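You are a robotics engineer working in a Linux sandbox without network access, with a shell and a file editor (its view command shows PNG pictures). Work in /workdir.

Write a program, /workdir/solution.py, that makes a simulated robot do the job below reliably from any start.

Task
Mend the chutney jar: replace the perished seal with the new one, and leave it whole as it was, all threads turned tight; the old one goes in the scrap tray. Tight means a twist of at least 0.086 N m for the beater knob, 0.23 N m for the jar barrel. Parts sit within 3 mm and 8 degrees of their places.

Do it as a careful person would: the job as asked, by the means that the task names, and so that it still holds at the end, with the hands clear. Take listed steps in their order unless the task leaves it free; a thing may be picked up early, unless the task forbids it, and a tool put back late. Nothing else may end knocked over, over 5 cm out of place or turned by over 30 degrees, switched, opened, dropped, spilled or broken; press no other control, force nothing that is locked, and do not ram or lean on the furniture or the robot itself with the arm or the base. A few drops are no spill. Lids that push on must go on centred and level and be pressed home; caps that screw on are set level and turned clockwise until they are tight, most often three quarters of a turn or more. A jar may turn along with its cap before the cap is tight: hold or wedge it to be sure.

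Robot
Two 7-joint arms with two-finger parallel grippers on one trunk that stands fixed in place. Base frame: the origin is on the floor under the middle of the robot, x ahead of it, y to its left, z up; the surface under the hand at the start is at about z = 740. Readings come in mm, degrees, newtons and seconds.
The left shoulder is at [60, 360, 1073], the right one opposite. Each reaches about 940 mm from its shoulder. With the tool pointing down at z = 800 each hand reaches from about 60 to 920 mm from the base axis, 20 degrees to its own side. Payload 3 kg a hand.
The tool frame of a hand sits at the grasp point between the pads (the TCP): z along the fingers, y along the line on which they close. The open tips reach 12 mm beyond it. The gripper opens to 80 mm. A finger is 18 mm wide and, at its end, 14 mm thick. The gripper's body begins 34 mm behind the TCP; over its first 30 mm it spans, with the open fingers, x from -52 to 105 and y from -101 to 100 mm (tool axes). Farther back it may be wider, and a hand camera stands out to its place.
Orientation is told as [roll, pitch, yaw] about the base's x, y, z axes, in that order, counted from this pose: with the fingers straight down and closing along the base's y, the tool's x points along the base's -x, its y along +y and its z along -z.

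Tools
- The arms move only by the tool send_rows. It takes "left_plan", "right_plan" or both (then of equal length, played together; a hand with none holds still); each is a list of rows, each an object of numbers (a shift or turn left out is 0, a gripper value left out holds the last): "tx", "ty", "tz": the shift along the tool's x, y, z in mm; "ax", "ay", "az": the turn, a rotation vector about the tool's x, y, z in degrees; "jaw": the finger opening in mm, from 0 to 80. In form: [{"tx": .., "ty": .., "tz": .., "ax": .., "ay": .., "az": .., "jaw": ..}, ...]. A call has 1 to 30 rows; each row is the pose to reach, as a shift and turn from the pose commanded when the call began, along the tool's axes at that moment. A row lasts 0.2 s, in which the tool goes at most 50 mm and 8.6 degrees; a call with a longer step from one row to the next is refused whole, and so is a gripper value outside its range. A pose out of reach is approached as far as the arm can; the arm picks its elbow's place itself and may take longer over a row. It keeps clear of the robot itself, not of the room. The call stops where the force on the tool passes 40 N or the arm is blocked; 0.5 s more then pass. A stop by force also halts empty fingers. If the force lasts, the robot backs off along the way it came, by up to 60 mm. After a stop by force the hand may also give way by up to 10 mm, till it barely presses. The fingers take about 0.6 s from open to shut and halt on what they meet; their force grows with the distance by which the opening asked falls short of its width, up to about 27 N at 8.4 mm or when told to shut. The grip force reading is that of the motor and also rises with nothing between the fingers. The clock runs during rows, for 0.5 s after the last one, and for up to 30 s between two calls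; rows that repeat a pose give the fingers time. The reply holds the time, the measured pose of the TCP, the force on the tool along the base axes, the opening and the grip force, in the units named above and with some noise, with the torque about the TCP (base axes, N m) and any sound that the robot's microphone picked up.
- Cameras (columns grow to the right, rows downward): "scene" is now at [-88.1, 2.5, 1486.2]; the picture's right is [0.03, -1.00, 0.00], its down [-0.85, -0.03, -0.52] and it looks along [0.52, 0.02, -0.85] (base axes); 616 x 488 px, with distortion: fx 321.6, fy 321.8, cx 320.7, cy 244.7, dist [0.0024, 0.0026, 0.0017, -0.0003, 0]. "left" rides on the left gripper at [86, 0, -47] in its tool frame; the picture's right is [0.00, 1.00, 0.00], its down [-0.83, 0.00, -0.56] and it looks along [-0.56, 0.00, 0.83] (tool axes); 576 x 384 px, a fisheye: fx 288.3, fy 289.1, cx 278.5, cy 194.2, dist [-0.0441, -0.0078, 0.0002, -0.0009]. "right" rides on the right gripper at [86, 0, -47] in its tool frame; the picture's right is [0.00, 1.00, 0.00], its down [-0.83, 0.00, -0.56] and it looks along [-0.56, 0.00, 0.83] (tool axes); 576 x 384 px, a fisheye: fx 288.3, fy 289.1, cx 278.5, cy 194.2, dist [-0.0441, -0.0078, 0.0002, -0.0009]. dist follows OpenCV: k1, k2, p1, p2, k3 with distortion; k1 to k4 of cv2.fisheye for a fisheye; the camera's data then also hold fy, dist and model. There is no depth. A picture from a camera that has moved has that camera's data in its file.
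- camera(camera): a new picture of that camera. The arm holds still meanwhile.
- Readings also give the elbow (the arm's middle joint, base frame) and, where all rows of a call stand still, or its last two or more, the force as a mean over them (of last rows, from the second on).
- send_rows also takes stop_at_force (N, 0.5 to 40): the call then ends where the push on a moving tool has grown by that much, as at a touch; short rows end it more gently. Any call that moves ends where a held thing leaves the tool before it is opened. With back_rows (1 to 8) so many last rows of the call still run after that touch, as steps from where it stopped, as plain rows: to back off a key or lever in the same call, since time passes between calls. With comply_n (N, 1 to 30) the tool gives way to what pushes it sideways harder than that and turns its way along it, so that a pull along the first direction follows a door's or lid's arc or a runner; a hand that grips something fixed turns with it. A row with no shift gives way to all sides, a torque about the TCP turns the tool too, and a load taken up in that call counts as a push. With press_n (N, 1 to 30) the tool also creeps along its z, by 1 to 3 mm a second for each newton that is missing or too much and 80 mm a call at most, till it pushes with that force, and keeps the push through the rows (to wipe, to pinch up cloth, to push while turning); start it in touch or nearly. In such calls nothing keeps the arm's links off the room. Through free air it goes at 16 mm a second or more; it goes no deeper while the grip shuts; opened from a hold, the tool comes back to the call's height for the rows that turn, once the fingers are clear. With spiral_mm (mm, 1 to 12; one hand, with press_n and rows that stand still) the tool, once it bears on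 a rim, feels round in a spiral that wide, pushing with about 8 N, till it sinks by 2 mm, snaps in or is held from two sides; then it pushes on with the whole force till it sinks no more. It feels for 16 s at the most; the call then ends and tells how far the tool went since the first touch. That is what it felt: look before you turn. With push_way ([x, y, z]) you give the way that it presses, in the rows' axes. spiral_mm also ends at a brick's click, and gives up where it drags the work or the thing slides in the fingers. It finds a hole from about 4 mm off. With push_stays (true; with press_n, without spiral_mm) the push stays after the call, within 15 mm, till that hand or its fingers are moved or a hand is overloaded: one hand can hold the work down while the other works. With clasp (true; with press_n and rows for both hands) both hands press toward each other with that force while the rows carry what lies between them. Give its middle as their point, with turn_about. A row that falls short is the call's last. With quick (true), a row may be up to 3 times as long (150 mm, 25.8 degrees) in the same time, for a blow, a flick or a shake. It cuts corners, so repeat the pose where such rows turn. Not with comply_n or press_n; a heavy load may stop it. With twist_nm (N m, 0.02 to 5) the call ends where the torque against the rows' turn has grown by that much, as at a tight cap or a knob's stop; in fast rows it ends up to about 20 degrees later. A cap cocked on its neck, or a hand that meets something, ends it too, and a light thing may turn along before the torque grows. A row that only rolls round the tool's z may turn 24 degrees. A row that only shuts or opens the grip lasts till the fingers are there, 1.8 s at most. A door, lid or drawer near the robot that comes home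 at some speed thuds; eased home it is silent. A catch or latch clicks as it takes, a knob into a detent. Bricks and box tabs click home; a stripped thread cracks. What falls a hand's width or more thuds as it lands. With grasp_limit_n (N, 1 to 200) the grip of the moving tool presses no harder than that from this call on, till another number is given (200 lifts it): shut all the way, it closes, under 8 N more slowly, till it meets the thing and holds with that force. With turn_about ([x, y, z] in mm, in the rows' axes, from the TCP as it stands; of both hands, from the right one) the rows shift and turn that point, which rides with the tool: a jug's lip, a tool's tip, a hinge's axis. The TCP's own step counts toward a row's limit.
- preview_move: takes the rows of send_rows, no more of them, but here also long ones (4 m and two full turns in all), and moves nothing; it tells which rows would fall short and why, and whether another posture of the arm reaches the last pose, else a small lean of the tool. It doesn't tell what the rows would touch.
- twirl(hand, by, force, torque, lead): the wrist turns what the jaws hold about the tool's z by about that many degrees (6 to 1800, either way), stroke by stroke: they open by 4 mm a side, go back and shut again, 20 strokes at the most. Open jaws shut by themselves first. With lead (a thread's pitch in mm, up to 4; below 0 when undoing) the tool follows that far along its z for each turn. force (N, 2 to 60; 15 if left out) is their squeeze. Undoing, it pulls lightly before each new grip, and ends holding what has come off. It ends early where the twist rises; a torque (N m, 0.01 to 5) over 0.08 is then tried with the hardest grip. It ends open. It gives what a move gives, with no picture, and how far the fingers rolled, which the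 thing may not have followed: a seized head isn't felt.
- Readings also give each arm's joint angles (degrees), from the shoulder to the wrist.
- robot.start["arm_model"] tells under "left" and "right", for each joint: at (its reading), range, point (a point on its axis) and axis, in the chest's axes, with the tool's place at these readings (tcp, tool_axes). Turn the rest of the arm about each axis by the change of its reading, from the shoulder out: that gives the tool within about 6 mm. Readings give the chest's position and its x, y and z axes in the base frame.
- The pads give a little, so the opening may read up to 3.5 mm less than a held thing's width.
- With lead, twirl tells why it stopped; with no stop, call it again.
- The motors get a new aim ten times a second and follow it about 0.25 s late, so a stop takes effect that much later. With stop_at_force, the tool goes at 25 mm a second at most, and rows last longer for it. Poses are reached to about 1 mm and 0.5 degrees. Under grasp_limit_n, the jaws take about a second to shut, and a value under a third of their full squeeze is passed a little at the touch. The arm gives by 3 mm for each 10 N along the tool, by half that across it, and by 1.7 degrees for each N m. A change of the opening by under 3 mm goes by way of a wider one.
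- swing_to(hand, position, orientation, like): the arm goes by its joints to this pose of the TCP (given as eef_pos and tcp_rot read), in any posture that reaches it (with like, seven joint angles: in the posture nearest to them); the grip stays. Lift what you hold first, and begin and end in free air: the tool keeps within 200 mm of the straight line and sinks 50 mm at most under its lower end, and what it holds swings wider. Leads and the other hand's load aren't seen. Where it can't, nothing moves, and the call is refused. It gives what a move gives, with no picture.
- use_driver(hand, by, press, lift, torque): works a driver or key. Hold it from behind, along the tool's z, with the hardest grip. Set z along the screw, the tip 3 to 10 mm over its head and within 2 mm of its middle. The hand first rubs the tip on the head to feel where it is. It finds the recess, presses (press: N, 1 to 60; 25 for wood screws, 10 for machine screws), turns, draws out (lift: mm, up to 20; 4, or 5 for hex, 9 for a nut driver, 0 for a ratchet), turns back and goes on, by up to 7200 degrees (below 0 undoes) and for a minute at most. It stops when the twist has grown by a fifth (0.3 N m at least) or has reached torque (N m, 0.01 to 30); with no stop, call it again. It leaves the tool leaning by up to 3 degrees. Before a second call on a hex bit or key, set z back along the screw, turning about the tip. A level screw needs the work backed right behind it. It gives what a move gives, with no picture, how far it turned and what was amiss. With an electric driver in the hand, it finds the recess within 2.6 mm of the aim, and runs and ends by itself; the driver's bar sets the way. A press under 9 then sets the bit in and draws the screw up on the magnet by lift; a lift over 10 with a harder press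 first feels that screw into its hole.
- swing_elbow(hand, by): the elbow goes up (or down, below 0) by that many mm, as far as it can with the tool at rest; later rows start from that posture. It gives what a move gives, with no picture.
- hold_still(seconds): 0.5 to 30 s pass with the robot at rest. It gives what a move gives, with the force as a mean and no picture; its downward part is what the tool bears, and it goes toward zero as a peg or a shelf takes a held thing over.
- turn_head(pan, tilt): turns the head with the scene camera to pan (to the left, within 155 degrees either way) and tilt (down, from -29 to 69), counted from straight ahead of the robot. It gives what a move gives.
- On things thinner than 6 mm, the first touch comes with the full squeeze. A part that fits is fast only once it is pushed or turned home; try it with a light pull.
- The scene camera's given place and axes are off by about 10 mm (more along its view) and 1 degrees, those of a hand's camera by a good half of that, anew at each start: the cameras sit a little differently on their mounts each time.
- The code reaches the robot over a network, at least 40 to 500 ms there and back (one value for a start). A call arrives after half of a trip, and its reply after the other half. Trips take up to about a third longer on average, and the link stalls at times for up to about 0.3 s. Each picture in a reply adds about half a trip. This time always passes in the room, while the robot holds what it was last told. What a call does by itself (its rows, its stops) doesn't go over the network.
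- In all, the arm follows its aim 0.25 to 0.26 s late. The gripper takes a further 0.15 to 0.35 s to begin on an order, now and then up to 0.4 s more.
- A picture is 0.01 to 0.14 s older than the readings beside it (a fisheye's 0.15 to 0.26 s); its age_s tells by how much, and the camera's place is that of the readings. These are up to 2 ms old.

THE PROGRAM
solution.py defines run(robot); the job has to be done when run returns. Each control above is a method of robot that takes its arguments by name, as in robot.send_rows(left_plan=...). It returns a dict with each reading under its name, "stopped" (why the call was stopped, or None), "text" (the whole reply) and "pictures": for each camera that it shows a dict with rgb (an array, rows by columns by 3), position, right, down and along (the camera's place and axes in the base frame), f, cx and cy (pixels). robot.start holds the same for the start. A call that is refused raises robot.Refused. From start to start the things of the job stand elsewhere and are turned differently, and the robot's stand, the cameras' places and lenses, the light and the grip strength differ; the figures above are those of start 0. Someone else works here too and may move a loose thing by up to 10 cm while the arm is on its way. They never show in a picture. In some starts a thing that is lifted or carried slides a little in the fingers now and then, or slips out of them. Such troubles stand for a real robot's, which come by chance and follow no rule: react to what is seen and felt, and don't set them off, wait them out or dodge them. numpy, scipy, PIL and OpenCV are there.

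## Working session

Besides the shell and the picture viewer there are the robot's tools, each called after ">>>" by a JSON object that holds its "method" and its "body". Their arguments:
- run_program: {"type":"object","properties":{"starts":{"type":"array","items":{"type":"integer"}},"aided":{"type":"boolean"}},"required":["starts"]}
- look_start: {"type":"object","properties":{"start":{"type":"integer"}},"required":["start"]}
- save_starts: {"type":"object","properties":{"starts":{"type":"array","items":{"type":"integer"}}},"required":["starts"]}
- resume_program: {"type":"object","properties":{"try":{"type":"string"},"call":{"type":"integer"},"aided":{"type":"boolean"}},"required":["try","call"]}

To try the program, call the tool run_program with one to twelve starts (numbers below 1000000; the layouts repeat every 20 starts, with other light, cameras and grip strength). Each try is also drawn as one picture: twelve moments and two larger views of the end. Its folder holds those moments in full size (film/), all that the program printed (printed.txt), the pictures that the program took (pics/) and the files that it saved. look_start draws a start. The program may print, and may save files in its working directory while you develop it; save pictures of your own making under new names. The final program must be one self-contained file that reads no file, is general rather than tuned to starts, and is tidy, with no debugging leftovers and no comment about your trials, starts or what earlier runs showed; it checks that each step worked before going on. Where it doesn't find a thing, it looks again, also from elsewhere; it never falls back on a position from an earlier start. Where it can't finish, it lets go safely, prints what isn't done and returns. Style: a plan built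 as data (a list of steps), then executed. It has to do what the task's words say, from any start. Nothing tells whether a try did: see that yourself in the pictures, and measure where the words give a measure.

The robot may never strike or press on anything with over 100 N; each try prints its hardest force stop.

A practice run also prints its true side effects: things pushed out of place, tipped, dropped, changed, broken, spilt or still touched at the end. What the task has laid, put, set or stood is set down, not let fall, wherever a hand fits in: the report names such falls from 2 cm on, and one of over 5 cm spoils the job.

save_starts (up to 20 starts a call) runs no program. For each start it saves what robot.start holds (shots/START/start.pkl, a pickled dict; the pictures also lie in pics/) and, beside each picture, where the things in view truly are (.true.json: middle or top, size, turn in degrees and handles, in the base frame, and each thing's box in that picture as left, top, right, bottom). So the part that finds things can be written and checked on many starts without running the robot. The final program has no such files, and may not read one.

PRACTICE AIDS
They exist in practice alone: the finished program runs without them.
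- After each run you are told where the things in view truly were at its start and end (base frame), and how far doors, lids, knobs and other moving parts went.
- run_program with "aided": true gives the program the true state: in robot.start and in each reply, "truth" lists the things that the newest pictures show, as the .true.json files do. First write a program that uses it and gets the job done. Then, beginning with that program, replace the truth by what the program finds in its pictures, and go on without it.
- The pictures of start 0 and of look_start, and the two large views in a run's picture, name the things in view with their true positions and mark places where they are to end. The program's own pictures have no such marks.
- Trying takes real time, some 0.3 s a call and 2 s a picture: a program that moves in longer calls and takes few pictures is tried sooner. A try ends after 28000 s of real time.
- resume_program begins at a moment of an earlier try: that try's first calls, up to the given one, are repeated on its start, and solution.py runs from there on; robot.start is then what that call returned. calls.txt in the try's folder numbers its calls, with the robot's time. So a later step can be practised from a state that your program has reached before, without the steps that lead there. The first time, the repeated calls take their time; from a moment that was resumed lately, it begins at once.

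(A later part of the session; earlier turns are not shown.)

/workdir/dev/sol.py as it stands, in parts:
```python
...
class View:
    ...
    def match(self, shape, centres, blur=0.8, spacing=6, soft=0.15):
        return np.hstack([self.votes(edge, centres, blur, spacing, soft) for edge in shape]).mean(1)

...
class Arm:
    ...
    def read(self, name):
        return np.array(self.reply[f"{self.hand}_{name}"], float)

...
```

```bash
cd /workdir; cat dev/launch.py; cat dev/log.py; cat lg; ls runs | tail -30
```

```text
import sys,time,traceback,os,functools
sys.path.insert(0,'/workdir/dev')
import numpy as np
import sol
from log import Log
np.set_printoptions(precision=2,suppress=True)
EXTRA=os.path.exists('/workdir/dev/EXTRA')
def hook(robot):
    sol.print=lambda *a:(robot.say('>>>',*a),robot.tr(),brief.append(' '.join(map(str,a))))
    J=sol.Job; init=J.__init__
    def __init__(s,r): init(s,r); robot.job=s
    J.__init__=__init__
    def wrap(cls,name,after):
        f=getattr(cls,name)
        @functools.wraps(f)
        def g(s,*a,**k):
            if name=='find': robot.tag=a[1].split()[-1] if 'washer' not in a[1] and 'seal' not in a[1] else a[1].split()[0]; robot.tag+='_held' if a[0].holds else ''
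            r=f(s,*a,**k); after(s,a,r); return r
        setattr(cls,name,g)
    def found(s,a,r):
        robot.say('   FOUND',a[1],r[0]); arm=a[0]
        if EXTRA and not arm.holds and a[1]!='scrap tray' and (a[1]!='jar' or len(s.on_jar) in (7,6,5,1)):
            y,z=arm.aim[5],arm.aim[2]; m=arm.mid_yaw
            for yy in (m+90,m-90):
                arm.go(z=max(z,840),yaw=yy); arm.go(z=z,hold=3); robot.tag='opp_'+a[1].split()[0]+str(len(s.on_jar)); arm.look()
            arm.go(z=max(z,840),yaw=y); arm.go(z=z)
    wrap(J,'find',found)
    tg=J.tighten
    def tighten(arm,thread):
        r=tg(arm,thread); robot.say('   TWIST',r); brief.append(f'  tw{r:.2f}'); return r
    J.tighten=staticmethod(tighten)
    wrap(J,'top_of',lambda s,a,r:robot.say('   TOP',a[1].name,r-a[1].seat-a[1].height))
    wrap(J,'offer',lambda s,a,r:robot.say('   OFFERED',a[1].name,a[0].aim[:2]-s.jar))
    wrap(J,'free_spot',lambda s,a,r:robot.say('   SPOT',a[0].name,r))
    wrap(J,'calibrate',lambda s,a,r:robot.say('   CAL',[(x.hand,x.mount) for x in s.arms],s.jar,s.tray,s.board))
    se=sol.View.search
    def search(v,shape,guess,span,tint=None):
        r=se(v,shape,guess,span,tint)
        if v.mount.any(): robot.say('   search',span,r[0],round(float(r[1]),2))
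        return r
    sol.View.search=search
    fm=sol.fit_mount
    def fit_mount(*a): r=fm(*a); robot.say('   fit',*r); return r
    sol.fit_mount=fit_mount
brief=[]
def run(robot,main=None):
    t0=time.time(); robot=Log(robot); hook(robot)
    try: (main or sol.run)(robot)
    except Exception: print(traceback.format_exc()[-900:]); robot.say(traceback.format_exc())
    out=[]
    for i,b in enumerate(brief):
        if b.startswith(' ') or i==len(brief)-1: out.append(b.strip()[:70])
    print('|'.join(out)[-600:],'; real min',round((time.time()-t0)/60))
import pickle,time,sys,re,inspect
import numpy as np
class Log:
    """robot wrapper: writes every call to log.txt, pickles the pictures"""
    def __init__(s,robot,keep=True):
        s.r=robot; s.start=robot.start; s.Refused=robot.Refused; s.truth={}; s.n=0; s.tag=''; s.note(s.start); s.mounts={}; s.last=None; s.f=open('log.txt','w',buffering=1); s.keep=keep; s.job=None
    def say(s,*a): print(*a,file=s.f)
    def note(s,rep):
        for x in rep.get('truth') or []: s.truth[x['name']]=x
    def __getattr__(s,name):
        def call(**k):
            try: rep=getattr(s.r,name)(**k)
            except s.Refused as e: s.say('REFUSED',name,e); raise
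            s.n+=1; s.note(rep); s.rep=rep
            if name=='camera':
                m=s.mounts.get(k['camera'])
                if s.job is not None and k['camera']!='scene': m=getattr(s.job,k['camera']).mount
                if s.keep: pickle.dump(dict(pic=rep['pictures'][k['camera']],truth=rep.get('truth'),all=dict(s.truth),rep=s.last,cam=k['camera'],mount=m),open(f'{s.n:03d}_{s.tag.replace(" ","_")}.pkl','wb'))
                s.say(s.n,'camera',k['camera'],s.tag); return rep
            if 't' in rep:
                s.last={a:b for a,b in rep.items() if a not in('pictures',)}
                h=k.get('hand') or ('left' if 'left_plan' in k else 'right'); g=lambda a:rep.get(h+'_'+a)
                o={a[:5]:b for a,b in k.items() if 'plan' not in a and a not in('hand','like','orientation','position','quick')}
                st=rep.get('stopped') and re.sub(r'stopped in |\(\w+ hand\): |the force on the tool changed.*|; the commanded.*','',rep['stopped'])
                line=' '.join(map(str,[s.n,name[:5].replace('send_',''),h[0],o or '','t',rep['t'],'p',g('eef_pos'),'r',g('tcp_rot'),'F',g('ft_force'),'Tz',g('wrist_torque')[2],'w',g('gripper_width'),g('gripper_force'),'e',[round(x) for x in g('elbow')],*(['heard='+str(rep['heard'])] if rep.get('heard') else []),*(['STOP',st] if st else []),*(['REACH'] if 'out of reach' in rep['text'] else [])]))
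                s.say(line.replace(', ',',').replace("'",''))
            return rep
        return call
    def tr(s,*names): s.say('      TRUTH',*[f"{n[-12:]}{t['centre']}y{t['yaw']}t{t['tilt']}".replace('.0','').replace(', ',',') for n,t in s.truth.items() if 'centre' in t and (not names or any(x in n for x in names))])
#!/bin/bash
# lg run start range
sed -n $3p /workdir/runs/$1_start$2/log.txt | grep -v TRUTH | sed 's/ t [0-9.]* p / /; s/ e \[[-0-9,]*\]//; s/ Tz -\?0.0[0-9]*//' | cut -c1-${4:-140}
012_start1
012_start13
012_start2
013_start0
013_start1
013_start13
013_start2
013_start5
013_start7
014_start5
015_start10
015_start9
016_start10
016_start9
017_start13
017_start2
017_start5
017_start9
018_start0
018_start1
018_start12
018_start13
018_start15
018_start17
018_start19
018_start3
018_start4
018_start6
018_start7
018_start8
```

```bash
cd /workdir; ./lg 018 6 215,262 220; for s in 0 1 3 4 6 7 8 12 13 15 17 19; do echo "== $s"; grep -E '^\s*>>>   |>>>  ' runs/018_start$s/log.txt | cut -c1-160 | head -8; done
```

```text
187  r  [648.2,-48.4,858.4] r [0.0,-0.1,-0.1] F [-0.7,0.0,-0.5] w 54.3 0.0
188  r  [647.9,-47.5,863.5] r [0.1,-0.2,-0.1] F [-0.4,1.3,0.2] w 54.3 0.0
189 camera right jar
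   search 8 [646.46 -47.31 778.4 ] 0.7
   FOUND jar [646.46 -47.31 778.4 ]
190  r  [647.9,-47.5,863.4] r [0.1,-0.2,-0.1] F [0.8,0.4,-0.6] w 38.3 0.2
191  r {stop_: 5} [647.4,-46.7,816.2] r [0.1,-0.2,-0.1] F [0.1,-0.2,-0.5] w 38.3 0.0
192  r  [646.4,-46.6,816.2] r [0.1,-0.3,-0.1] F [-0.9,0.5,-0.6] w 38.3 0.0
193  r  [646.4,-47.6,816.4] r [0.2,0.2,-0.1] F [0.7,-0.1,0.2] w 38.3 0.1
194  r  [646.9,-47.6,816.5] r [0.2,0.2,0.4] F [0.4,0.4,0.5] w 23.0 33.0
195  r {stop_: 8} [645.8,-47.9,843.9] r [0.1,0.3,0.4] F [0.5,0.8,0.0] w 23.0 33.0
   SPOT thrust washer [684.  80. 740.]
196  r  [647.4,-47.8,861.4] r [0.1,0.3,0.4] F [-0.8,0.2,0.1] w 23.0 33.5
197  r  [684.5,78.3,858.7] r [-0.2,0.1,-25.0] F [0.6,0.5,-0.2] w 23.0 33.0
198  r  [684.0,79.7,764.7] r [-0.1,0.1,-24.9] F [-0.8,0.0,-0.6] w 23.0 32.7
199  r {stop_: 2.5} [683.6,79.1,753.3] r [-0.2,0.1,-24.9] F [0.3,-0.2,0.5] w 23.0 33.3 STOP row 15 
200  r  [683.6,79.1,753.3] r [-0.2,0.1,-24.9] F [-1.0,0.5,-0.6] w 37.7 0.2
201  r  [683.3,79.5,775.5] r [-0.1,0.1,-24.9] F [-0.1,0.4,-0.3] w 37.7 0.0
>>> lift off the nylon washer
202  r  [683.9,79.7,857.6] r [-0.2,0.1,-24.9] F [0.7,0.0,-0.4] w 37.7 0.0
203  r  [646.4,-46.6,859.1] r [0.1,-0.1,0.4] F [0.1,0.1,-0.2] w 37.7 0.0
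204  r  [646.4,-46.8,863.5] r [0.0,0.0,0.2] F [-0.2,0.3,-0.9] w 37.7 0.1
205 camera right jar
   search 8 [644.91 -48.13 778.4 ] 0.7
   FOUND jar [644.91 -48.13 778.4 ]
206  r  [646.4,-46.7,863.5] r [0.0,0.0,0.2] F [0.3,0.0,0.1] w 41.7 0.1
207  r {stop_: 5} [644.5,-47.8,809.9] r [0.0,0.0,0.2] F [0.0,-0.1,0.0] w 41.7 0.0
208  r  [644.6,-48.0,810.1] r [0.0,0.0,0.2] F [-0.4,0.0,-0.1] w 26.7 32.7
209  r {stop_: 8} [643.7,-48.1,843.9] r [0.0,0.0,0.2] F [0.1,0.1,0.2] w 26.7 33.3
   SPOT nylon washer [ 676. -224.  740.]
210  r  [644.6,-48.4,859.9] r [0.0,0.4,0.2] F [-0.3,0.2,-0.3] w 26.7 32.9
211  r  [677.9,-224.1,860.9] r [0.0,-0.2,149.9] F [-0.3,0.8,0.0] w 26.7 33.1
212  r  [678.4,-222.7,785.2] r [5.3,0.0,150.3] F [1.9,1.7,37.8] w 26.7 32.6
213  r {stop_: 2.5} [679.6,-223.6,783.5] r [5.7,-0.1,150.2] F [0.6,1.0,0.8] w 26.7 32.7 STOP row 2 the force on the tool passed its limit at 41 N (the readings are from after the stop)
214  r {stop_: 2.5} [679.4,-223.2,780.7] r [5.6,0.0,150.3] F [0.0,0.6,-0.2] w 26.7 33.5 STOP row 7 
215  r  [678.6,-223.2,780.5] r [5.7,0.0,150.3] F [-0.6,1.4,0.4] w 42.1 0.1
216  r  [679.7,-221.9,777.4] r [6.0,0.0,150.3] F [0.7,1.6,2.7] w 42.1 0.1
>>> scrap the perished seal
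217  r  [678.1,-223.7,859.2] r [5.5,0.1,150.3] F [-0.3,-1.1,-0.5] w 42.1 0.1
218  r  [644.6,-48.6,859.8] r [0.0,0.1,0.1] F [-0.5,-0.7,-1.0] w 42.1 0.0
219  r  [643.7,-48.1,864.5] r [0.0,0.1,0.1] F [-0.6,0.6,-0.4] w 42.1 0.0
220 camera right jar
   search 8 [643.99 -48.11 778.4 ] 0.7
   FOUND jar [643.99 -48.11 778.4 ]
221  r  [643.7,-48.1,864.5] r [0.0,0.1,0.1] F [-0.4,-0.9,0.1] w 33.8 0.1
222  r {stop_: 5} [643.6,-47.3,801.4] r [0.0,0.0,0.2] F [-0.2,0.6,-0.1] w 33.8 0.0
== 0
== 1
== 3
== 4
>>>   the beater stops 10 mm off its place
== 6
>>>   the right hand did not get through: stopped in row 6 (right hand): the force on the tool changed by as much as was asked; the commanded pose now lies on t
>>>   the right hand did not get through: stopped in row 6 (right hand): the force on the tool changed by as much as was asked; the commanded pose now lies on t
>>>   the right hand did not get through: stopped in row 6 (right hand): the force on the tool changed by as much as was asked; the commanded pose now lies on t
>>>   the right hand did not get through: stopped in row 6 (right hand): the force on the tool changed by as much as was asked; the commanded pose now lies on t
>>>   the right hand did not get through: stopped in row 6 (right hand): the force on the tool changed by as much as was asked; the commanded pose now lies on t
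>>>   the right hand did not get through: stopped in row 5 (right hand): the force on the tool changed by as much as was asked; the commanded pose now lies on t
>>>   the right hand did not get through: stopped in row 6 (right hand): the force on the tool changed by as much as was asked; the commanded pose now lies on t
== 7
== 8
>>>   the nylon washer stops 18 mm off its place
>>>   the nylon washer stops 19 mm off its place
== 12
== 13
== 15
== 17
>>>   the right hand did not get through: stopped in row 5 (right hand): the force on the tool changed by as much as was asked; the commanded pose now lies on t
== 19
```

```bash
cd /workdir; grep -n '>>>' runs/018_start8/log.txt | cut -c1-70 | sed -n 9,18p; n=$(grep -n 'slide on the nylon' runs/018_start8/log.txt | cut -d: -f1); ./lg 018 8 $n,$((n+75)) 170
```

```text
247:>>> scrap the perished seal
276:>>> slide on the new seal
311:>>> slide on the nylon washer
341:>>>   the nylon washer stops 18 mm off its place
374:>>>   the nylon washer stops 19 mm off its place
407:>>> slide on the thrust washer
440:>>> slide on the beater
476:>>> screw on the knob
567:>>> screw on the barrel
624:>>> press on the lid
>>> slide on the nylon washer
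260  l  [551.6,74.6,980.3] r [-0.1,0.2,0.1] F [0.1,-0.4,-0.1] w 34.1 0.1
261 swing l  [380.0,560.3,1079.5] r [0.1,0.1,0.0] F [0.7,-0.3,0.5] w 34.1 0.0
262  r  [413.4,47.6,939.3] r [-0.1,0.2,0.0] F [-0.5,0.2,0.1] w 34.2 0.1
263  r  [412.7,49.4,801.1] r [0.1,0.1,0.0] F [-0.5,0.3,0.2] w 34.2 0.0
264 camera right nylon
   search 8 [412.87  49.08 740.  ] 0.85
   FOUND nylon washer [412.87  49.08 740.  ]
265  r  [412.7,49.4,801.2] r [0.1,0.1,0.0] F [0.0,-0.2,0.7] w 42.0 0.1
266  r {stop_: 5} [412.7,49.8,753.5] r [0.1,0.1,0.0] F [0.0,0.2,0.0] w 42.0 0.0
267  r  [412.5,50.2,753.6] r [0.1,0.1,0.0] F [0.6,-0.5,-0.2] w 42.0 0.2
268  r  [412.2,48.6,753.5] r [0.1,0.1,0.0] F [0.0,-0.2,1.2] w 42.0 0.1
269  r  [413.1,48.5,752.4] r [0.1,0.1,0.0] F [0.2,-0.1,-0.3] w 42.0 0.0
270  r  [413.1,48.3,752.4] r [0.1,0.1,0.0] F [0.4,0.0,0.3] w 27.1 26.0
271  r {stop_: 8} [412.9,49.1,764.8] r [0.1,0.2,0.0] F [0.3,0.2,0.6] w 27.1 26.3
272  r  [412.8,48.4,859.2] r [-0.3,0.0,0.0] F [0.6,-0.4,0.1] w 27.1 25.9
273  r  [549.7,75.3,859.6] r [-0.2,0.0,0.0] F [-0.7,1.3,0.5] w 27.1 25.5
274  r  [549.6,75.1,864.3] r [-0.2,-0.1,0.0] F [0.8,0.7,0.2] w 27.1 25.6
275 camera right jar_held
   search 8 [550.64  74.52 778.4 ] 0.59
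   FOUND jar [550.64  74.52 778.4 ]
276  r {stop_: 4} [549.9,74.3,854.2] r [-0.2,-0.1,0.0] F [0.3,-0.5,0.5] w 27.1 26.3
277  r {stop_: 3} [549.9,74.5,842.3] r [-0.2,-0.1,0.0] F [0.1,0.1,-0.3] w 27.1 26.6
278  r  [550.9,74.5,842.3] r [-0.2,-0.1,0.0] F [0.5,0.4,-0.2] w 27.1 26.2
279  r {stop_: 2.5} [551.0,74.3,835.4] r [-0.2,-0.1,0.0] F [0.4,-0.1,0.0] w 27.1 25.6
   OFFERED nylon washer [0.23 0.  ]
280  r {stop_: 8} [552.1,74.2,828.8] r [0.0,-0.1,0.1] F [-0.1,0.3,0.5] w 27.1 26.0 STOP row 5 
281  r {stop_: 2.5} [552.0,74.2,828.7] r [0.0,-0.1,0.1] F [-0.1,-0.1,0.3] w 27.1 25.7 STOP row 3 
282  r {stop_: 6} [551.9,74.1,828.4] r [0.0,-0.1,0.1] F [0.5,-0.7,0.9] w 27.1 26.4 STOP row 5 
>>>   the nylon washer stops 18 mm off its place
283  r  [552.4,75.1,858.8] r [0.0,-0.1,0.0] F [1.0,-0.5,-0.3] w 27.1 26.4
284  l  [380.2,559.8,1080.0] r [0.1,0.2,-0.1] F [0.3,0.1,-0.3] w 44.1 0.2
   SPOT nylon washer [412.  48. 740.]
285  r  [411.7,47.7,858.6] r [0.0,-0.2,0.1] F [0.1,-0.3,0.1] w 27.1 25.9
286  r  [412.4,49.5,765.6] r [0.0,-0.1,0.1] F [-0.7,-0.5,-0.6] w 27.1 26.2
287  r {stop_: 2.5} [412.8,48.2,752.4] r [0.0,-0.1,0.1] F [-0.6,0.8,-0.6] w 27.1 25.4 STOP row 15 
288  r  [412.8,48.2,752.4] r [0.0,-0.1,0.1] F [1.0,0.1,0.2] w 41.8 0.1
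289  r  [412.2,47.9,775.8] r [0.0,-0.1,0.0] F [0.0,0.1,0.4] w 41.8 0.1
290  r  [413.6,47.7,800.4] r [0.0,-0.1,0.1] F [0.0,0.0,0.5] w 41.8 0.1
291 camera right nylon
   search 8 [412.08  48.89 740.  ] 0.85
   FOUND nylon washer [412.08  48.89 740.  ]
292  r {stop_: 5} [412.6,48.1,752.5] r [0.0,-0.1,0.1] F [-0.2,-0.2,0.9] w 41.8 0.1 STOP row 13 the force on the tool passed its limit at 40 N (the readings are from after
293  r  [412.6,49.5,752.7] r [0.0,-0.1,0.1] F [-0.2,0.0,0.4] w 41.8 0.0
294  r  [412.6,48.1,752.8] r [0.0,-0.1,0.1] F [-0.7,-0.2,1.1] w 41.8 0.0
295  r  [411.8,49.2,752.7] r [0.0,-0.1,0.1] F [-0.3,0.1,-0.2] w 41.8 0.1
296  r  [412.1,49.6,752.9] r [0.0,0.2,-0.4] F [0.3,0.3,0.6] w 27.1 25.9
297  r {stop_: 8} [411.3,48.8,765.1] r [0.0,0.2,-0.4] F [0.4,-0.2,0.4] w 27.1 26.0
298  r  [411.8,48.6,860.3] r [0.0,0.2,-0.4] F [0.2,-0.6,-0.5] w 27.1 26.1
299  r  [549.9,74.7,859.8] r [0.0,0.2,-0.4] F [-0.4,0.1,0.4] w 27.1 25.7
300  r  [550.2,74.4,864.0] r [0.0,0.2,-0.4] F [0.9,0.0,0.1] w 27.1 26.2
301 camera right jar_held
   search 8 [551.17  74.47 778.4 ] 0.6
   FOUND jar [551.17  74.47 778.4 ]
302  r {stop_: 4} [550.3,74.6,854.9] r [0.0,0.2,-0.4] F [0.6,0.0,-0.6] w 27.1 26.0
303  r {stop_: 3} [551.4,74.4,841.6] r [0.0,0.2,-0.4] F [0.1,0.1,-0.1] w 27.1 26.0
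304  r {stop_: 2.5} [551.2,74.0,836.0] r [0.0,0.2,-0.4] F [-1.2,-0.1,-0.7] w 27.1 26.5 STOP row 10 
   OFFERED nylon washer [0.02 0.  ]
305  r {stop_: 8} [551.3,74.2,828.8] r [0.0,0.2,-0.4] F [-0.3,-1.1,-0.4] w 27.1 25.8 STOP row 5 
306  r {stop_: 2.5} [551.4,74.2,828.8] r [0.0,0.2,-0.4] F [-0.5,-0.6,-0.9] w 27.1 25.4 STOP row 2 
307  r {stop_: 6} [551.1,74.2,828.6] r [0.0,0.2,-0.4] F [-0.2,-0.6,0.6] w 27.1 26.3 STOP row 5 
>>>   the nylon washer stops 19 mm off its place
308  r  [551.1,74.8,859.6] r [0.0,0.2,-0.4] F [-0.1,0.1,-0.5] w 27.1 25.7
309  l  [380.2,559.8,1080.0] r [0.1,0.2,-0.1] F [-0.6,-0.8,0.0] w 44.1 0.0
   SPOT nylon washer [412.  48. 740.]
310  r  [411.4,48.0,859.3] r [0.0,0.3,-24.8] F [-0.7,0.1,-0.2] w 27.1 25.9
311  r  [411.7,48.8,765.1] r [0.0,0.2,-25.3] F [0.5,-0.7,0.2] w 27.1 26.0
312  r {stop_: 2.5} [411.4,48.1,752.3] r [0.0,0.3,-25.3] F [0.2,0.2,-0.4] w 27.1 25.7 STOP row 15 
313  r  [411.4,48.1,752.3] r [0.0,0.3,-25.3] F [0.5,0.9,0.5] w 41.7 0.1
314  r  [411.3,48.2,775.8] r [0.0,0.3,-25.3] F [0.3,-0.2,-0.1] w 41.7 0.1
315  r  [411.9,48.1,801.2] r [0.0,0.3,-25.3] F [0.1,0.5,-0.5] w 41.7 0.1
316 camera right nylon
   search 8 [412.32  48.25 740.  ] 0.85
```

```bash
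cd /workdir; for d in runs/017_* runs/018_*; do echo "== $d $(grep -c . $d/log.txt) s100:$(grep -c 'search 100' $d/log.txt) s130:$(grep -c 'search 130' $d/log.txt) slip:$(grep -c slipped $d/log.txt) lim:$(grep -c 'passed its limit' $d/log.txt) $(grep TOP $d/log.txt | awk '{printf "%s %.1f ",$2,$NF}')"; grep OFFERED $d/log.txt | sed 's/OFFERED//; s/ washer//; s/  */ /g' | tr '\n' ' '; echo; done
```

```text
== runs/017_start13 307 s100:0 s130:0 slip:0 lim:0 r 0.0 

== runs/017_start2 864 s100:0 s130:0 slip:0 lim:0 r 14.0 r 14.0 r 15.0 r 13.0 r 14.0 r 15.0 r 14.0 l 16.0 r 7.0 r 7.0 r 6.0 r 9.0 r 7.0 r 9.0 r 7.0 r 9.0 r 9.0 r 9.0 r 9.0 r 8.0 r 9.0 r 7.0 r 9.0 r 4.0 r 0.0 r 13.0 r 3.0 r 0.0 r 11.0 r 5.0 
 new seal [0. 0.]  nylon [0. 0.]  thrust [0. 0.]  beater [-0.9 0. ]  knob [-1.56 0.9 ]  barrel [0. 0.]  lid [0. 0.] 
== runs/017_start5 787 s100:0 s130:0 slip:0 lim:0 r 15.0 r 14.0 r 14.0 r 14.0 r 14.0 r 16.0 r 16.0 l 6.0 r 12.0 r 5.0 r 3.0 r 9.0 r 7.0 r 7.0 r 4.0 r 10.0 r 9.0 r 5.0 r 0.0 r 12.0 r 3.0 r 0.0 r 12.0 r 5.0 r 11.0 
 new seal [0. 0.]  nylon [0. 0.]  thrust [-0.9 0. ]  beater [0. 0.]  knob [-0.9 0. ]  barrel [0. 0.]  lid [0. 0.] 
== runs/017_start9 861 s100:0 s130:0 slip:0 lim:0 r 15.0 r 14.0 r 15.0 r 14.0 r 14.0 r 14.0 r 15.0 l 6.0 l 7.0 l 9.0 l 8.0 l 6.0 r 6.0 r 7.0 r 7.0 r 5.0 r 4.0 r 4.0 r 5.0 r 0.0 r 0.0 r 12.0 r 0.0 r 9.0 r 4.0 r 0.0 r 12.0 r 5.0 
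 new seal [-0.45 0.78]  nylon [0. 0.]  thrust [-0.9 0. ]  beater [0. 0.]  knob [0.9 0. ]  barrel [0. 0.]  lid [0. 0.] 
== runs/018_start0 560 s100:0 s130:0 slip:0 lim:0 r 15.0 r 14.0 r 13.0 r 15.0 r 14.0 r 14.0 r 16.0 r 7.0 r 6.0 r 6.0 r 6.0 r 10.0 r 3.0 r 0.0 r 15.0 knob 0.1 r 10.0 r 3.0 r 0.0 r 14.0 barrel 0.7 r 4.0 r 10.0 
 new seal [0.54 0. ]  nylon [-0.4 0. ]  thrust [0.14 0. ]  beater [-0.62 0.23]  knob [0.18 0. ]  barrel [-0.32 0. ]  lid [0.15 0. ] 
== runs/018_start1 593 s100:0 s130:0 slip:0 lim:0 r 13.0 r 13.0 r 15.0 r 13.0 r 15.0 r 16.0 r 13.0 l 7.0 r 6.0 r 6.0 r 6.0 r 9.0 r 10.0 r 3.0 r 0.0 r 16.0 knob 0.1 r 3.0 r 0.0 r 13.0 barrel 0.6 r 4.0 
 new seal [0.1 0. ]  nylon [-0.4 0. ]  thrust [-0.81 0. ]  beater [-0.05 0. ]  knob [1.15 0. ]  barrel [-0.38 0. ]  lid [0.16 0. ] 
== runs/018_start12 559 s100:0 s130:0 slip:0 lim:0 l 14.0 l 14.0 l 14.0 l 14.0 l 15.0 l 14.0 l 14.0 l 6.0 l 30.0 l 5.0 l 6.0 l 6.0 l 3.0 l 0.0 l 15.0 knob 0.2 l 10.0 l 3.0 l 0.0 l 14.0 barrel 0.5 l 3.0 l 11.0 
 new seal [-0.05 0. ]  nylon [0.6 0. ]  thrust [0.14 0. ]  beater [-0.07 0.04]  knob [-0.06 0. ]  barrel [-0.35 0. ]  lid [0.11 0. ] 
== runs/018_start13 574 s100:1 s130:0 slip:0 lim:0 r 14.0 r 15.0 r 13.0 r 15.0 r 15.0 r 11.0 r 15.0 l 6.0 l 4.0 r 6.0 r 3.0 r 5.0 r 7.0 r 10.0 r 3.0 r 0.0 r 14.0 knob 0.0 r 2.0 r 0.0 r 14.0 barrel 0.5 r 5.0 r 11.0 
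 new seal [0.64 0. ]  nylon [0.35 0. ]  thrust [0.08 0. ]  beater [-0.49 -0.06]  knob [-0.06 0. ]  barrel [-0.34 0. ]  lid [0.41 0. ] 
== runs/018_start15 705 s100:7 s130:13 slip:0 lim:0 r 15.0 r 15.0 r 13.0 r 15.0 r 15.0 r 14.0 r 15.0 l 6.0 r 10.0 r 7.0 r 5.0 r 8.0 r 8.0 r 10.0 r 8.0 r 6.0 r 8.0 r 6.0 r 8.0 r 7.0 r 3.0 r 0.0 r 14.0 knob 0.1 r 7.0 r 10.0 r 3.0 r 0.0 r 13.0 barrel 0.7 r 6.0 r 4.0 r 6.0 r 5.0 r 5.0 r 6.0 r 6.0 r 4.0 r 5.0 r 5.0 r 4.0 r 12.0 
 new seal [0.23 0. ]  nylon [0.07 0. ]  thrust [-0.25 0. ]  beater [-0.51 -0.76]  knob [-0.8 -0.78]  barrel [1.53 0. ]  lid [ 0.04 -1.8 ] 
== runs/018_start17 588 s100:1 s130:0 slip:0 lim:0 l 14.0 l 15.0 l 14.0 l 14.0 l 15.0 l 15.0 l 15.0 r 5.0 r 14.0 l 5.0 l 5.0 l 7.0 l 7.0 l 5.0 l 6.0 l 3.0 l 0.0 l 14.0 knob 0.0 l 10.0 l 4.0 l 0.0 l 14.0 barrel 0.5 l 4.0 
 new seal [0.24 0. ]  nylon [0.3 0. ]  thrust [-0.87 0. ]  beater [-0.26 -0.03]  knob [-0.15 0. ]  barrel [-0.08 0. ]  lid [-0.32 0. ] 
== runs/018_start19 561 s100:0 s130:0 slip:0 lim:0 r 15.0 r 15.0 r 14.0 r 14.0 r 15.0 r 14.0 r 13.0 r 6.0 r 6.0 r 6.0 r 4.0 r 9.0 r 9.0 r 3.0 r 0.0 r 14.0 knob 0.2 r 10.0 r 3.0 r 0.0 r 13.0 barrel 0.4 r 3.0 r 12.0 
 new seal [0.21 0. ]  nylon [0.23 0. ]  thrust [0.37 0. ]  beater [-0.14 -0.02]  knob [-0.89 0. ]  barrel [-0.37 0. ]  lid [-0. 0.] 
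== runs/018_start3 561 s100:0 s130:0 slip:0 lim:0 r 15.0 r 13.0 r 14.0 r 13.0 r 15.0 r 15.0 r 14.0 l 5.0 r 9.0 r 7.0 r 5.0 r 4.0 r 9.0 r 6.0 r 4.0 r 0.0 r 14.0 knob 0.0 r 2.0 r 0.0 r 14.0 barrel 0.3 r 3.0 r 11.0 
 new seal [-0.17 0. ]  nylon [-1.1 0. ]  thrust [0.02 0. ]  beater [1.08 0.01]  knob [0.35 0. ]  barrel [-0.37 0. ]  lid [-0.39 0. ] 
== runs/018_start4 606 s100:0 s130:0 slip:0 lim:0 r 15.0 r 14.0 r 14.0 r 14.0 r 14.0 r 14.0 r 15.0 l 15.0 r 6.0 r 5.0 r 6.0 r 4.0 r 4.0 r 5.0 r 12.0 r 2.0 r 4.0 r 6.0 r 10.0 r 4.0 r 0.0 r 15.0 knob 0.1 r 10.0 r 3.0 r 0.0 r 14.0 barrel 0.5 r 5.0 r 3.0 
 new seal [0.42 0. ]  nylon [0.45 0. ]  thrust [-0.02 0. ]  beater [ 0.2 -0.02]  beater [-0.51 0.06]  knob [0.23 0. ]  barrel [-0.08 0. ]  lid [0.84 0. ] 
== runs/018_start6 393 s100:1 s130:0 slip:0 lim:1 r 15.0 r 12.0 r 15.0 r 13.0 r 15.0 r 0.0 r 7.0 r 14.0 l 6.0 r 6.0 r 6.0 r 6.0 r 6.0 r 6.0 r 5.0 r 6.0 
 new seal [0.02 0. ] 
== runs/018_start7 615 s100:1 s130:0 slip:0 lim:0 l 14.0 l 15.0 l 14.0 l 14.0 l 14.0 l 14.0 l 15.0 r 15.0 l 5.0 l 6.0 l 8.0 l 4.0 l 6.0 l 7.0 l 3.0 l 0.0 l 14.0 knob 0.2 l 3.0 l 0.0 l 14.0 barrel 0.5 l 7.0 l 8.0 l 9.0 l 8.0 l 4.0 
 new seal [0.19 0. ]  nylon [-0.44 0. ]  thrust [0.06 0. ]  beater [-0.26 -0.05]  knob [-0.51 0. ]  barrel [0.17 0. ]  lid [-0.71 -0.78] 
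== runs/018_start8 662 s100:0 s130:0 slip:0 lim:1 r 14.0 r 15.0 r 15.0 r 14.0 r 15.0 r 14.0 r 13.0 l 5.0 r 5.0 r 3.0 r 5.0 r 15.0 r 0.0 r 10.0 r 5.0 r 2.0 r 5.0 r 15.0 r 4.0 r 10.0 r 5.0 r 3.0 r 18.0 r 10.0 r 8.0 r 6.0 r 4.0 r 0.0 r 15.0 knob 0.1 r 10.0 r 4.0 r 0.0 r 14.0 barrel 0.4 r 2.0 r 5.0 r 12.0 
 new seal [-0.18 0. ]  nylon [0.23 0. ]  nylon [0.02 0. ]  nylon [-0.45 0. ]  thrust [1.41 0. ]  beater [-0.53 0.21]  knob [0.69 0. ]  barrel [0.59 0. ]  lid [0.56 0. ] 
```

```bash
cd /workdir; for d in runs/017_* runs/018_*; do grep -A4 OFFERED $d/log.txt | grep -v TRUTH | awk -v d=${d#runs/} '/OFFERED/{printf "\n%s %s: ",d,$2} /stop_/{match($0,/stop_: [0-9.]+/); f=substr($0,RSTART+7,RLENGTH-7); match($0,/ p \[[^]]*\]/); p=substr($0,RSTART+4,RLENGTH-5); split(p,a,","); printf "%s@%s%s ",f,a[3],($0~/STOP/?"!":"")}'; done | grep -E 'new|nylon|thrust|beater' | sort -k2,2 -k1,1 | cut -c1-90
```

```text
017_start2 beater: 5@826.2 2.5@821.4! 
017_start5 beater: 5@829.4! 2.5@822.2! 
017_start9 beater: 5@826.0 2.5@823.9! 6@823.9! 
018_start0 beater: 8@825.0 2.5@821.1! 
018_start1 beater: 8@825.4 2.5@821.4! 
018_start12 beater: 8@824.6 2.5@821.2! 
018_start13 beater: 8@825.3 2.5@821.2! 
018_start15 beater: 8@825.4 2.5@821.5! 
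018_start17 beater: 8@825.5 2.5@821.6! 
018_start19 beater: 8@824.7 2.5@823.5! 
018_start3 beater: 8@825.1 2.5@821.6! 
018_start4 beater: 8@824.8 2.5@823.6! 6@823.6! 
018_start4 beater: 8@831.9! 2.5@831.7! 6@831.7! 
018_start7 beater: 8@825.9 2.5@821.4! 
018_start8 beater: 8@825.9 2.5@821.2! 
017_start2 new: 5@804.8 2.5@800.2! 
017_start5 new: 5@805.1 2.5@800.8! 
017_start9 new: 5@803.7 2.5@801.2! 
018_start0 new: 8@804.6 2.5@800.1! 
018_start1 new: 8@803.9 2.5@800.3! 
018_start12 new: 8@827.5! 2.5@800.0! 
018_start13 new: 8@804.0 2.5@801.0! 
018_start15 new: 8@804.4 2.5@800.5! 
018_start17 new: 8@803.5 2.5@800.9! 
018_start19 new: 8@803.6 2.5@800.1! 
018_start3 new: 8@803.3 2.5@800.7! 
018_start4 new: 8@803.0 2.5@801.2! 
018_start6 new: 8@803.7 2.5@801.1! 
018_start7 new: 8@804.1 2.5@800.8! 
018_start8 new: 8@803.9 2.5@800.2! 
017_start2 nylon: 5@813.4 2.5@809.4! 
017_start5 nylon: 5@829.2! 2.5@829.1! 6@809.9 
017_start9 nylon: 5@813.6 2.5@809.7! 
018_start0 nylon: 8@813.0 2.5@809.2! 
018_start1 nylon: 8@812.7 2.5@809.8! 
018_start12 nylon: 8@812.4 2.5@810.0! 
018_start13 nylon: 8@812.9 2.5@809.7! 
018_start15 nylon: 8@813.6 2.5@809.3! 
018_start17 nylon: 8@813.4 2.5@810.0! 
018_start19 nylon: 8@812.9 2.5@809.6! 
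018_start3 nylon: 8@812.2 2.5@809.5! 
018_start4 nylon: 8@812.7 2.5@809.8! 
018_start7 nylon: 8@813.6 2.5@810.1! 
018_start8 nylon: 8@812.6 2.5@809.9! 
018_start8 nylon: 8@828.8! 2.5@828.7! 6@828.4! 
018_start8 nylon: 8@828.8! 2.5@828.8! 6@828.6! 
017_start2 thrust: 5@820.2 2.5@815.7! 
017_start5 thrust: 5@819.6 2.5@816.0! 
017_start9 thrust: 5@820.1 2.5@816.8! 
018_start0 thrust: 8@819.0 2.5@816.0! 
018_start1 thrust: 8@819.4 2.5@816.1! 
018_start12 thrust: 8@819.1 2.5@815.5! 
018_start13 thrust: 8@818.1 2.5@817.6! 6@817.6! 
018_start15 thrust: 8@818.7 2.5@816.2! 
018_start17 thrust: 8@819.0 2.5@815.9! 
018_start19 thrust: 8@819.1 2.5@815.5! 
018_start3 thrust: 8@819.2 2.5@816.7! 
018_start4 thrust: 8@818.9 2.5@815.6! 
018_start7 thrust: 8@818.4 2.5@815.5! 
018_start8 thrust: 8@828.8! 2.5@829.1! 6@815.6! 
```

```bash
cd /workdir; for s in 13 17 7 6; do echo == $s; grep -B3 -A3 'search 100' runs/018_start$s/log.txt | grep -E 'search|FOUND|camera' | cut -c1-100; done; echo == 15; grep -E 'search|FOUND|camera|>>>' runs/018_start15/log.txt | cut -c1-100 | sed -n '/scrap the/,$p' | awk 'NR>0' | cut -c1-70 | paste - - | column -t -s$'\t' | head -70
```

```text
== 13
225 camera left new
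   search 8 [511.41 396.57 756.  ] 0.0
   search 100 [522.88 405.22 756.  ] 0.79
== 17
250 camera left new
   search 8 [670.12 354.76 756.  ] 0.0
   search 100 [682.42 358.28 756.  ] 0.79
== 7
250 camera left new
   search 8 [705.02 373.21 756.  ] 0.0
   search 100 [716.62 377.79 756.  ] 0.79
== 6
243 camera left new
   search 8 [697.12 237.18 756.  ] 0.0
   search 100 [711.06 250.24 756.  ] 0.8
== 15bash: column: command not found
```

```bash
cd /workdir; grep -E 'search|FOUND|>>>' runs/018_start15/log.txt | sed -n '/scrap the/,$p' | sed 's/  */ /g' | cut -c1-60 | paste - - - | head -50; grep TRUTH runs/018_start15/log.txt | tail -4 | cut -c1-900
```

```text
>>> scrap the perished seal	 search 8 [472.7 -3.14 778.4 ] 0.62	 FOUND jar [472.7 -3.14 778.4 ]
 FOUND scrap tray [ 590.35 -269.93 744. ]	 search 8 [ 591.28 -268.63 744. ] 0.79	 FOUND perished seal [ 591.28 -268.63 744. ]
>>> slide on the new seal	 search 8 [605.11 246.37 756. ] 0.76	 search 8 [605.07 246.27 756. ] 0.79
 FOUND new seal [605.07 246.27 756. ]	 search 8 [472.36 -3.83 778.4 ] 0.68	 FOUND jar [472.36 -3.83 778.4 ]
>>> slide on the nylon washer	 search 8 [ 477.33 -310.83 740. ] 0.82	 FOUND nylon washer [ 477.33 -310.83 740. ]
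 search 8 [471.81 -3.07 778.4 ] 0.64	 FOUND jar [471.81 -3.07 778.4 ]	>>> slide on the thrust washer
 search 8 [ 417.85 -163.27 740. ] 0.82	 FOUND thrust washer [ 417.85 -163.27 740. ]	 search 8 [472.14 -3.06 778.4 ] 0.64
 FOUND jar [472.14 -3.06 778.4 ]	>>> slide on the beater	 search 8 [571.99 118.1 740. ] 0.86
 FOUND beater [571.99 118.1 740. ]	 search 8 [472.23 -2.91 778.4 ] 0.64	 FOUND jar [472.23 -2.91 778.4 ]
>>> screw on the knob	 search 8 [ 453.25 -234.87 740. ] 0.72	 FOUND knob [ 453.25 -234.87 740. ]
 search 8 [471.48 -3.39 778.4 ] 0.64	 FOUND jar [471.48 -3.39 778.4 ]	>>> screw on the barrel
 search 8 [ 716.25 -143.37 740. ] 0.58	 search 100 [ 716.25 -143.37 740. ] 0.58	 search 130 [ 716.06 -143.27 740. ] 0.6
 search 8 [ 716.13 -143.35 740. ] 0.58	 search 100 [ 716.14 -143.36 740. ] 0.58	 search 130 [ 716.07 -143.22 740. ] 0.58
 search 130 [ 716.23 -143.46 740. ] 0.61	 search 8 [ 716.35 -143.44 740. ] 0.57	 search 100 [ 716.34 -143.44 740. ] 0.57
 search 130 [ 715.69 -143.4 740. ] 0.59	 search 130 [ 716.04 -143.43 740. ] 0.64	 search 8 [ 716.27 -143.4 740. ] 0.57
 search 100 [ 716.28 -143.41 740. ] 0.57	 search 130 [ 716.47 -143.13 740. ] 0.58	 search 130 [ 716.21 -143.28 740. ] 0.61
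 search 8 [ 716.26 -143.29 740. ] 0.56	 search 100 [ 716.27 -143.3 740. ] 0.56	 search 130 [ 716.09 -143.3 740. ] 0.59
 search 130 [ 716.02 -143.32 740. ] 0.61	 search 8 [ 716.37 -143.48 740. ] 0.57	 search 100 [ 716.37 -143.48 740. ] 0.57
 search 130 [ 716.02 -143.18 740. ] 0.59	 search 130 [ 716.1 -143.53 740. ] 0.6	 search 8 [ 716.13 -143.27 740. ] 0.58
 search 100 [ 716.12 -143.28 740. ] 0.58	 search 130 [ 715.95 -143.28 740. ] 0.6	 search 130 [ 716.13 -143.58 740. ] 0.62
 search 8 [ 716.07 -143.21 740. ] 0.6	 FOUND barrel [ 716.07 -143.21 740. ]	 search 8 [472.61 -3.26 778.4 ] 0.65
 FOUND jar [472.61 -3.26 778.4 ]	>>> press on the lid	 search 8 [462.86 180.7 740. ] 0.74
 FOUND lid [462.86 180.7 740. ]	 search 8 [472.68 -3.68 778. ] 0.67	 FOUND jar [472.68 -3.68 778. ]
>>> clear off	>>> The jar is mended.	
      TRUTH jar holder[473,-5,754]y-150t0 jar foot[471,-1,790]y-151t0 new seal[473,-4,792]y-113t0 jar barrel[717,-144,784]y25t0 tney jar lid[463,180,759]y100t0 scrap tray[592,-271,751]y-81t0 spares board[605,246,751]y-111t0  jar leaflet[843,121,873]y-76t0 wire beater[473,-5,815]y114t0 beater knob[473,-5,826]y-70t0 nylon washer[473,-4,800]y-153t0 hrust washer[473,-4,806]y-153t0 erished seal[591,-270,748]y-154t0
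      TRUTH jar holder[473,-5,754]y-150t0 jar foot[471,-1,790]y-151t0 new seal[473,-4,792]y-113t0 jar barrel[473,-5,822]y-155t0 tney jar lid[463,180,759]y100t0 scrap tray[592,-271,751]y-81t0 spares board[605,246,751]y-111t0  jar leaflet[843,121,873]y-76t0 wire beater[473,-4,815]y114t0 beater knob[473,-5,826]y-70t0 nylon washer[473,-4,800]y-154t0 hrust washer[473,-4,806]y-154t0 erished seal[591,-270,748]y-154t0
      TRUTH jar holder[473,-5,754]y-150t0 jar foot[471,-1,790]y-151t0 new seal[473,-4,792]y-113t0 jar barrel[473,-5,822]y-155t0 tney jar lid[473,-5,879]y100t0 scrap tray[592,-271,751]y-81t0 spares board[605,246,751]y-111t0  jar leaflet[843,121,873]y-76t0 wire beater[473,-5,815]y114t0 beater knob[473,-5,826]y-70t0 nylon washer[473,-4,800]y-153t0 hrust washer[473,-4,806]y-154t0 erished seal[591,-270,748]y-154t0
      TRUTH jar holder[473,-5,754]y-150t0 jar foot[471,-1,790]y-151t0 new seal[473,-4,792]y-113t0 jar barrel[473,-5,822]y-155t0 tney jar lid[473,-5,879]y100t0 scrap tray[592,-271,751]y-81t0 spares board[605,246,751]y-111t0  jar leaflet[843,121,873]y-76t0 wire beater[473,-5,815]y114t0 beater knob[473,-5,826]y-70t0 nylon washer[473,-4,800]y-153t0 hrust washer[473,-4,806]y-154t0 erished seal[591,-270,748]y-154t0
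```

```bash
cd /workdir; ls runs; ls runs/018_start4; cat runs/018_start4/printed.txt | tail -5; cat dev/data.py | head -60
```

```text
002_start5
003_start5
004_start5
005_start5
006_start5
007_start5
008_start5
009_start5
010_start5
011_start5
012_start0
012_start1
012_start13
012_start2
013_start0
013_start1
013_start13
013_start2
013_start5
013_start7
014_start5
015_start10
015_start9
016_start10
016_start9
017_start13
017_start2
017_start5
017_start9
018_start0
018_start1
018_start12
018_start13
018_start15
018_start17
018_start19
018_start3
018_start4
018_start6
018_start7
018_start8
003_.pkl
005_.pkl
007_.pkl
009_.pkl
011_.pkl
013_.pkl
017_.pkl
019_.pkl
021_.pkl
023_.pkl
025_.pkl
028_jar.pkl
056_jar.pkl
087_jar.pkl
164_jar.pkl
180_jar.pkl
196_jar.pkl
211_jar.pkl
221_tray_held.pkl
223_tray_held.pkl
230_perished.pkl
235_new.pkl
237_new.pkl
255_new.pkl
264_jar_held.pkl
275_nylon.pkl
283_jar_held.pkl
293_thrust.pkl
302_jar_held.pkl
312_beater.pkl
321_jar_held.pkl
338_beater.pkl
346_jar_held.pkl
357_knob.pkl
366_jar_held.pkl
424_barrel.pkl
435_jar_held.pkl
468_lid.pkl
477_jar_held.pkl
492_jar_held.pkl
calls.txt
film
film.png
log.txt
pics
printed.txt
solution.py
the beater stops 10 mm off its place|tw0.16|tw0.39|The jar is mended. ; real min 19
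import pickle,glob,itertools,numpy as np,sys,importlib,os
from sol import *
from scipy.optimize import minimize
np.set_printoptions(precision=2,suppress=True,linewidth=220)
KEY={'lid':'chutney jar lid','barrel':'jar barrel','knob':'beater knob','beater':'wire beater','brass':'thrust washer','nylon':'nylon washer','old':'perished seal','new':'new seal'}
PART=dict(lid=LID,barrel=BARREL,knob=KNOB,beater=BEATER,brass=BRASS,nylon=NYLON,old=OLD,new=NEW)
def load(pat,raw=False):
    for f in sorted(glob.glob('/workdir/runs/'+pat+'.pkl')):
        d=pickle.load(open(f,'rb')); d['f']=f[14:-4]; d['T']={t['name']:t for t in d['truth'] or []}
        if d['mount'] is None and d['cam']!='scene' and not raw: continue
        d['p']=np.array(d['rep'][d['cam']+'_eef_pos']) if d['cam']!='scene' else np.array([640.,0,0])
        d['v']=View(d['pic'],d['p'],np.zeros(6) if d['mount'] is None or raw else d['mount'])
        yield d
def base(t): return np.array([*t['centre'][:2],t['foot_top_z'][0]],float)
def parts(v,shape,p): return [v.votes(e,p[None],0.8,6,0.15).mean() for e in shape]
def report(name,samples,shape,span=6):
    R=[v.search(shape,b,span) for v,b in samples]; E=np.array([r[0][:2]-b[:2] for r,(v,b) in zip(R,samples)])
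    ax=np.array([(b-v.eye)[:2]/np.linalg.norm((b-v.eye)[:2]) for v,b in samples])
    P=np.array([parts(v,shape,r[0]) for r,(v,b) in zip(R,samples)])
    print(name,len(R),'along',(E*ax).sum(1).mean().round(2),'sd',E.std(0),'max',abs(E).max().round(1),'score min/mean',np.min([r[1] for r in R]).round(2),np.mean([r[1] for r in R]).round(2),P.mean(0),P.min(0))
    return E,R
```

```bash
cd /workdir; cat > tmp/mv.py <<'E'
import re,glob,numpy as np
for d in sorted(glob.glob('/workdir/runs/01[2-9]_*')+glob.glob('/workdir/runs/0[2-9]*_*')):
    try: L=open(d+'/log.txt').read().split('\n')
    except: continue
    prev={};out=[];step=''
    for l in L:
        if l.startswith('>>>'): step=l[4:30]
        if 'TRUTH' in l:
            cur={m[1].strip():np.array(list(map(float,m[2].split(',')))) for m in re.finditer(r'([a-z ]+)\[([-\d.,]+)\]y[-\d.]+t[-\d.]+',l.replace('TRUTH',''))}
            for k,v in cur.items():
                if k in prev and 8<np.linalg.norm(v[:2]-prev[k][:2])<110 and abs(v[2]-prev[k][2])<4: out.append(f'{k}:{np.linalg.norm(v[:2]-prev[k][:2]):.0f}@{step}')
            prev=cur
    print(d[14:],out)
E
python3 tmp/mv.py
cat > tmp/sc.py <<'E'
import re,glob,sys,collections,numpy as np
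S=collections.defaultdict(list)
for d in sorted(sum((glob.glob('/workdir/runs/'+p+'_*') for p in sys.argv[1:]),[])):
    tag=None;first=False
    for l in open(d+'/log.txt'):
        if m:=re.match(r'\d+ camera \w+ (\S*)',l): tag=m[1]
        if (m:=re.match(r'\s+search 8 \[(.*)\] ([\d.]+)',l)) and float(m[2])>0.3: S[tag+' '+m[1].split()[-1][:3]].append(float(m[2]))
for k,v in sorted(S.items()): print(k,len(v),np.percentile(v,[0,10,50,100]).round(2))
E
python3 tmp/sc.py 017 018
```

```text
016_start10 []
016_start9 []
017_start13 []
017_start2 []
017_start5 []
017_start9 []
018_start0 []
018_start1 []
018_start12 []
018_start13 []
018_start15 []
018_start17 []
018_start19 []
018_start3 []
018_start4 []
018_start6 []
018_start7 []
018_start8 []
barrel 740 21 [0.56 0.57 0.63 0.78]
beater 740 15 [0.8  0.82 0.85 0.86]
jar 778 90 [0.45 0.57 0.68 0.71]
jar 859 16 [0.73 0.76 0.77 0.78]
jar_held 778 106 [0.46 0.63 0.68 0.75]
knob 740 15 [0.69 0.72 0.75 0.79]
lid 740 14 [0.74 0.77 0.77 0.78]
new 740 2 [0.84 0.84 0.84 0.85]
new 756 25 [0.75 0.76 0.78 0.8 ]
nylon 740 25 [0.81 0.82 0.85 0.86]
perished 740 3 [0.76 0.76 0.77 0.81]
perished 744 15 [0.7  0.75 0.81 0.83]
thrust 740 14 [0.82 0.83 0.83 0.85]
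```

```bash
cd /workdir; grep TRUTH runs/018_start1/log.txt | sed -n '1p;5p' | cut -c1-700; ls runs/013_start1 runs/012_start1 runs/015_start9 | grep -v pkl; grep -il 'moved\|someone' runs/*/printed.txt runs/*/calls.txt 2>/dev/null | head; head -c 600 runs/018_start1/calls.txt
```

```text
      TRUTH jar holder[600,134,754]y-50t0 jar foot[596,131,790]y-50t0 new seal[540,417,760]y-92t0 jar barrel[600,134,822]y-50t0 tney jar lid[600,134,879]y-50t0 spares board[540,417,751]y-92t0 scrap tray[579,-172,751]y-126t0
      TRUTH jar holder[600,134,754]y-50t0 jar foot[595,131,790]y-49t0 new seal[540,417,760]y-92t0 jar barrel[441,-96,784]y119t0 tney jar lid[668,-24,759]y-175t0 spares board[540,417,751]y-92t0 scrap tray[579,-172,751]y-126t0  jar leaflet[830,354,873]y-92t0 hrust washer[599,134,806]y-49t0 wire beater[599,134,815]y-49t0 beater knob[599,134,826]y-49t0
runs/012_start1:
calls.txt
film.png
printed.txt
solution.py

runs/013_start1:
calls.txt
film.png
printed.txt
solution.py

runs/015_start9:
calls.txt
film.png
printed.txt
solution.py
runs/012_start2/printed.txt
runs/013_start0/printed.txt
runs/013_start13/printed.txt
runs/013_start5/printed.txt
runs/013_start7/printed.txt
1 1.8 s swing_to
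2 3.6 s swing_to
3 3.9 s camera
4 8.0 s send_rows
5 8.2 s camera
6 10.9 s send_rows
7 11.0 s camera
8 13.1 s send_rows
9 13.3 s camera
10 15.4 s send_rows
11 15.6 s camera
12 17.7 s send_rows
13 17.9 s camera
14 21.6 s send_rows
15 24.2 s swing_to
16 28.2 s send_rows
17 28.4 s camera
18 31.1 s send_rows
19 31.2 s camera
20 33.3 s send_rows
21 33.5 s camera
22 35.6 s send_rows
23 35.8 s camera
24 37.9 s send_rows
25 38.0 s camera
26 42.8 s send_rows
27 44.1 s send_rows
28 44.2 s camera
29 46.2 s send_rows
30 47.0 s send_rows
31 50.7 s swing_to
32 54.4 s send_rows
33 57.8 s send
```

```bash
cd /workdir; for f in runs/012_start2 runs/013_start0 runs/013_start13 runs/013_start5 runs/013_start7; do echo == $f; grep -i 'moved\|someone' $f/printed.txt | cut -c1-200 | head -3; done; sed -i 's/for k,v in cur.items():/n=len(cur)\n            for k,v in cur.items():/; s/print(d\[14:\],out)/print(d[14:],n,out)/' tmp/mv.py; python3 tmp/mv.py | head -3
```

```text
== runs/012_start2
Refused: row 1 steps farther than a row can; nothing moved
== runs/013_start0
MOVED [ 568. -172.] [463. 225.]
MOVED [572.  44.] [466. -55.]
MOVED [464.  88.] [461. -57.]
== runs/013_start13
MOVED [452. -48.] [403. -98.]
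== runs/013_start5
MOVED [492. -60.] [434. -13.]
== runs/013_start7
MOVED [680. -28.] [645. 259.]
MOVED [580.  32.] [613. -18.]
MOVED [556. 160.] [585. 152.]Traceback (most recent call last):
  File "/workdir/tmp/mv.py", line 14, in <module>
    print(d[14:],n,out)
                 ^
NameError: name 'n' is not defined. Did you mean: 'np'?
```

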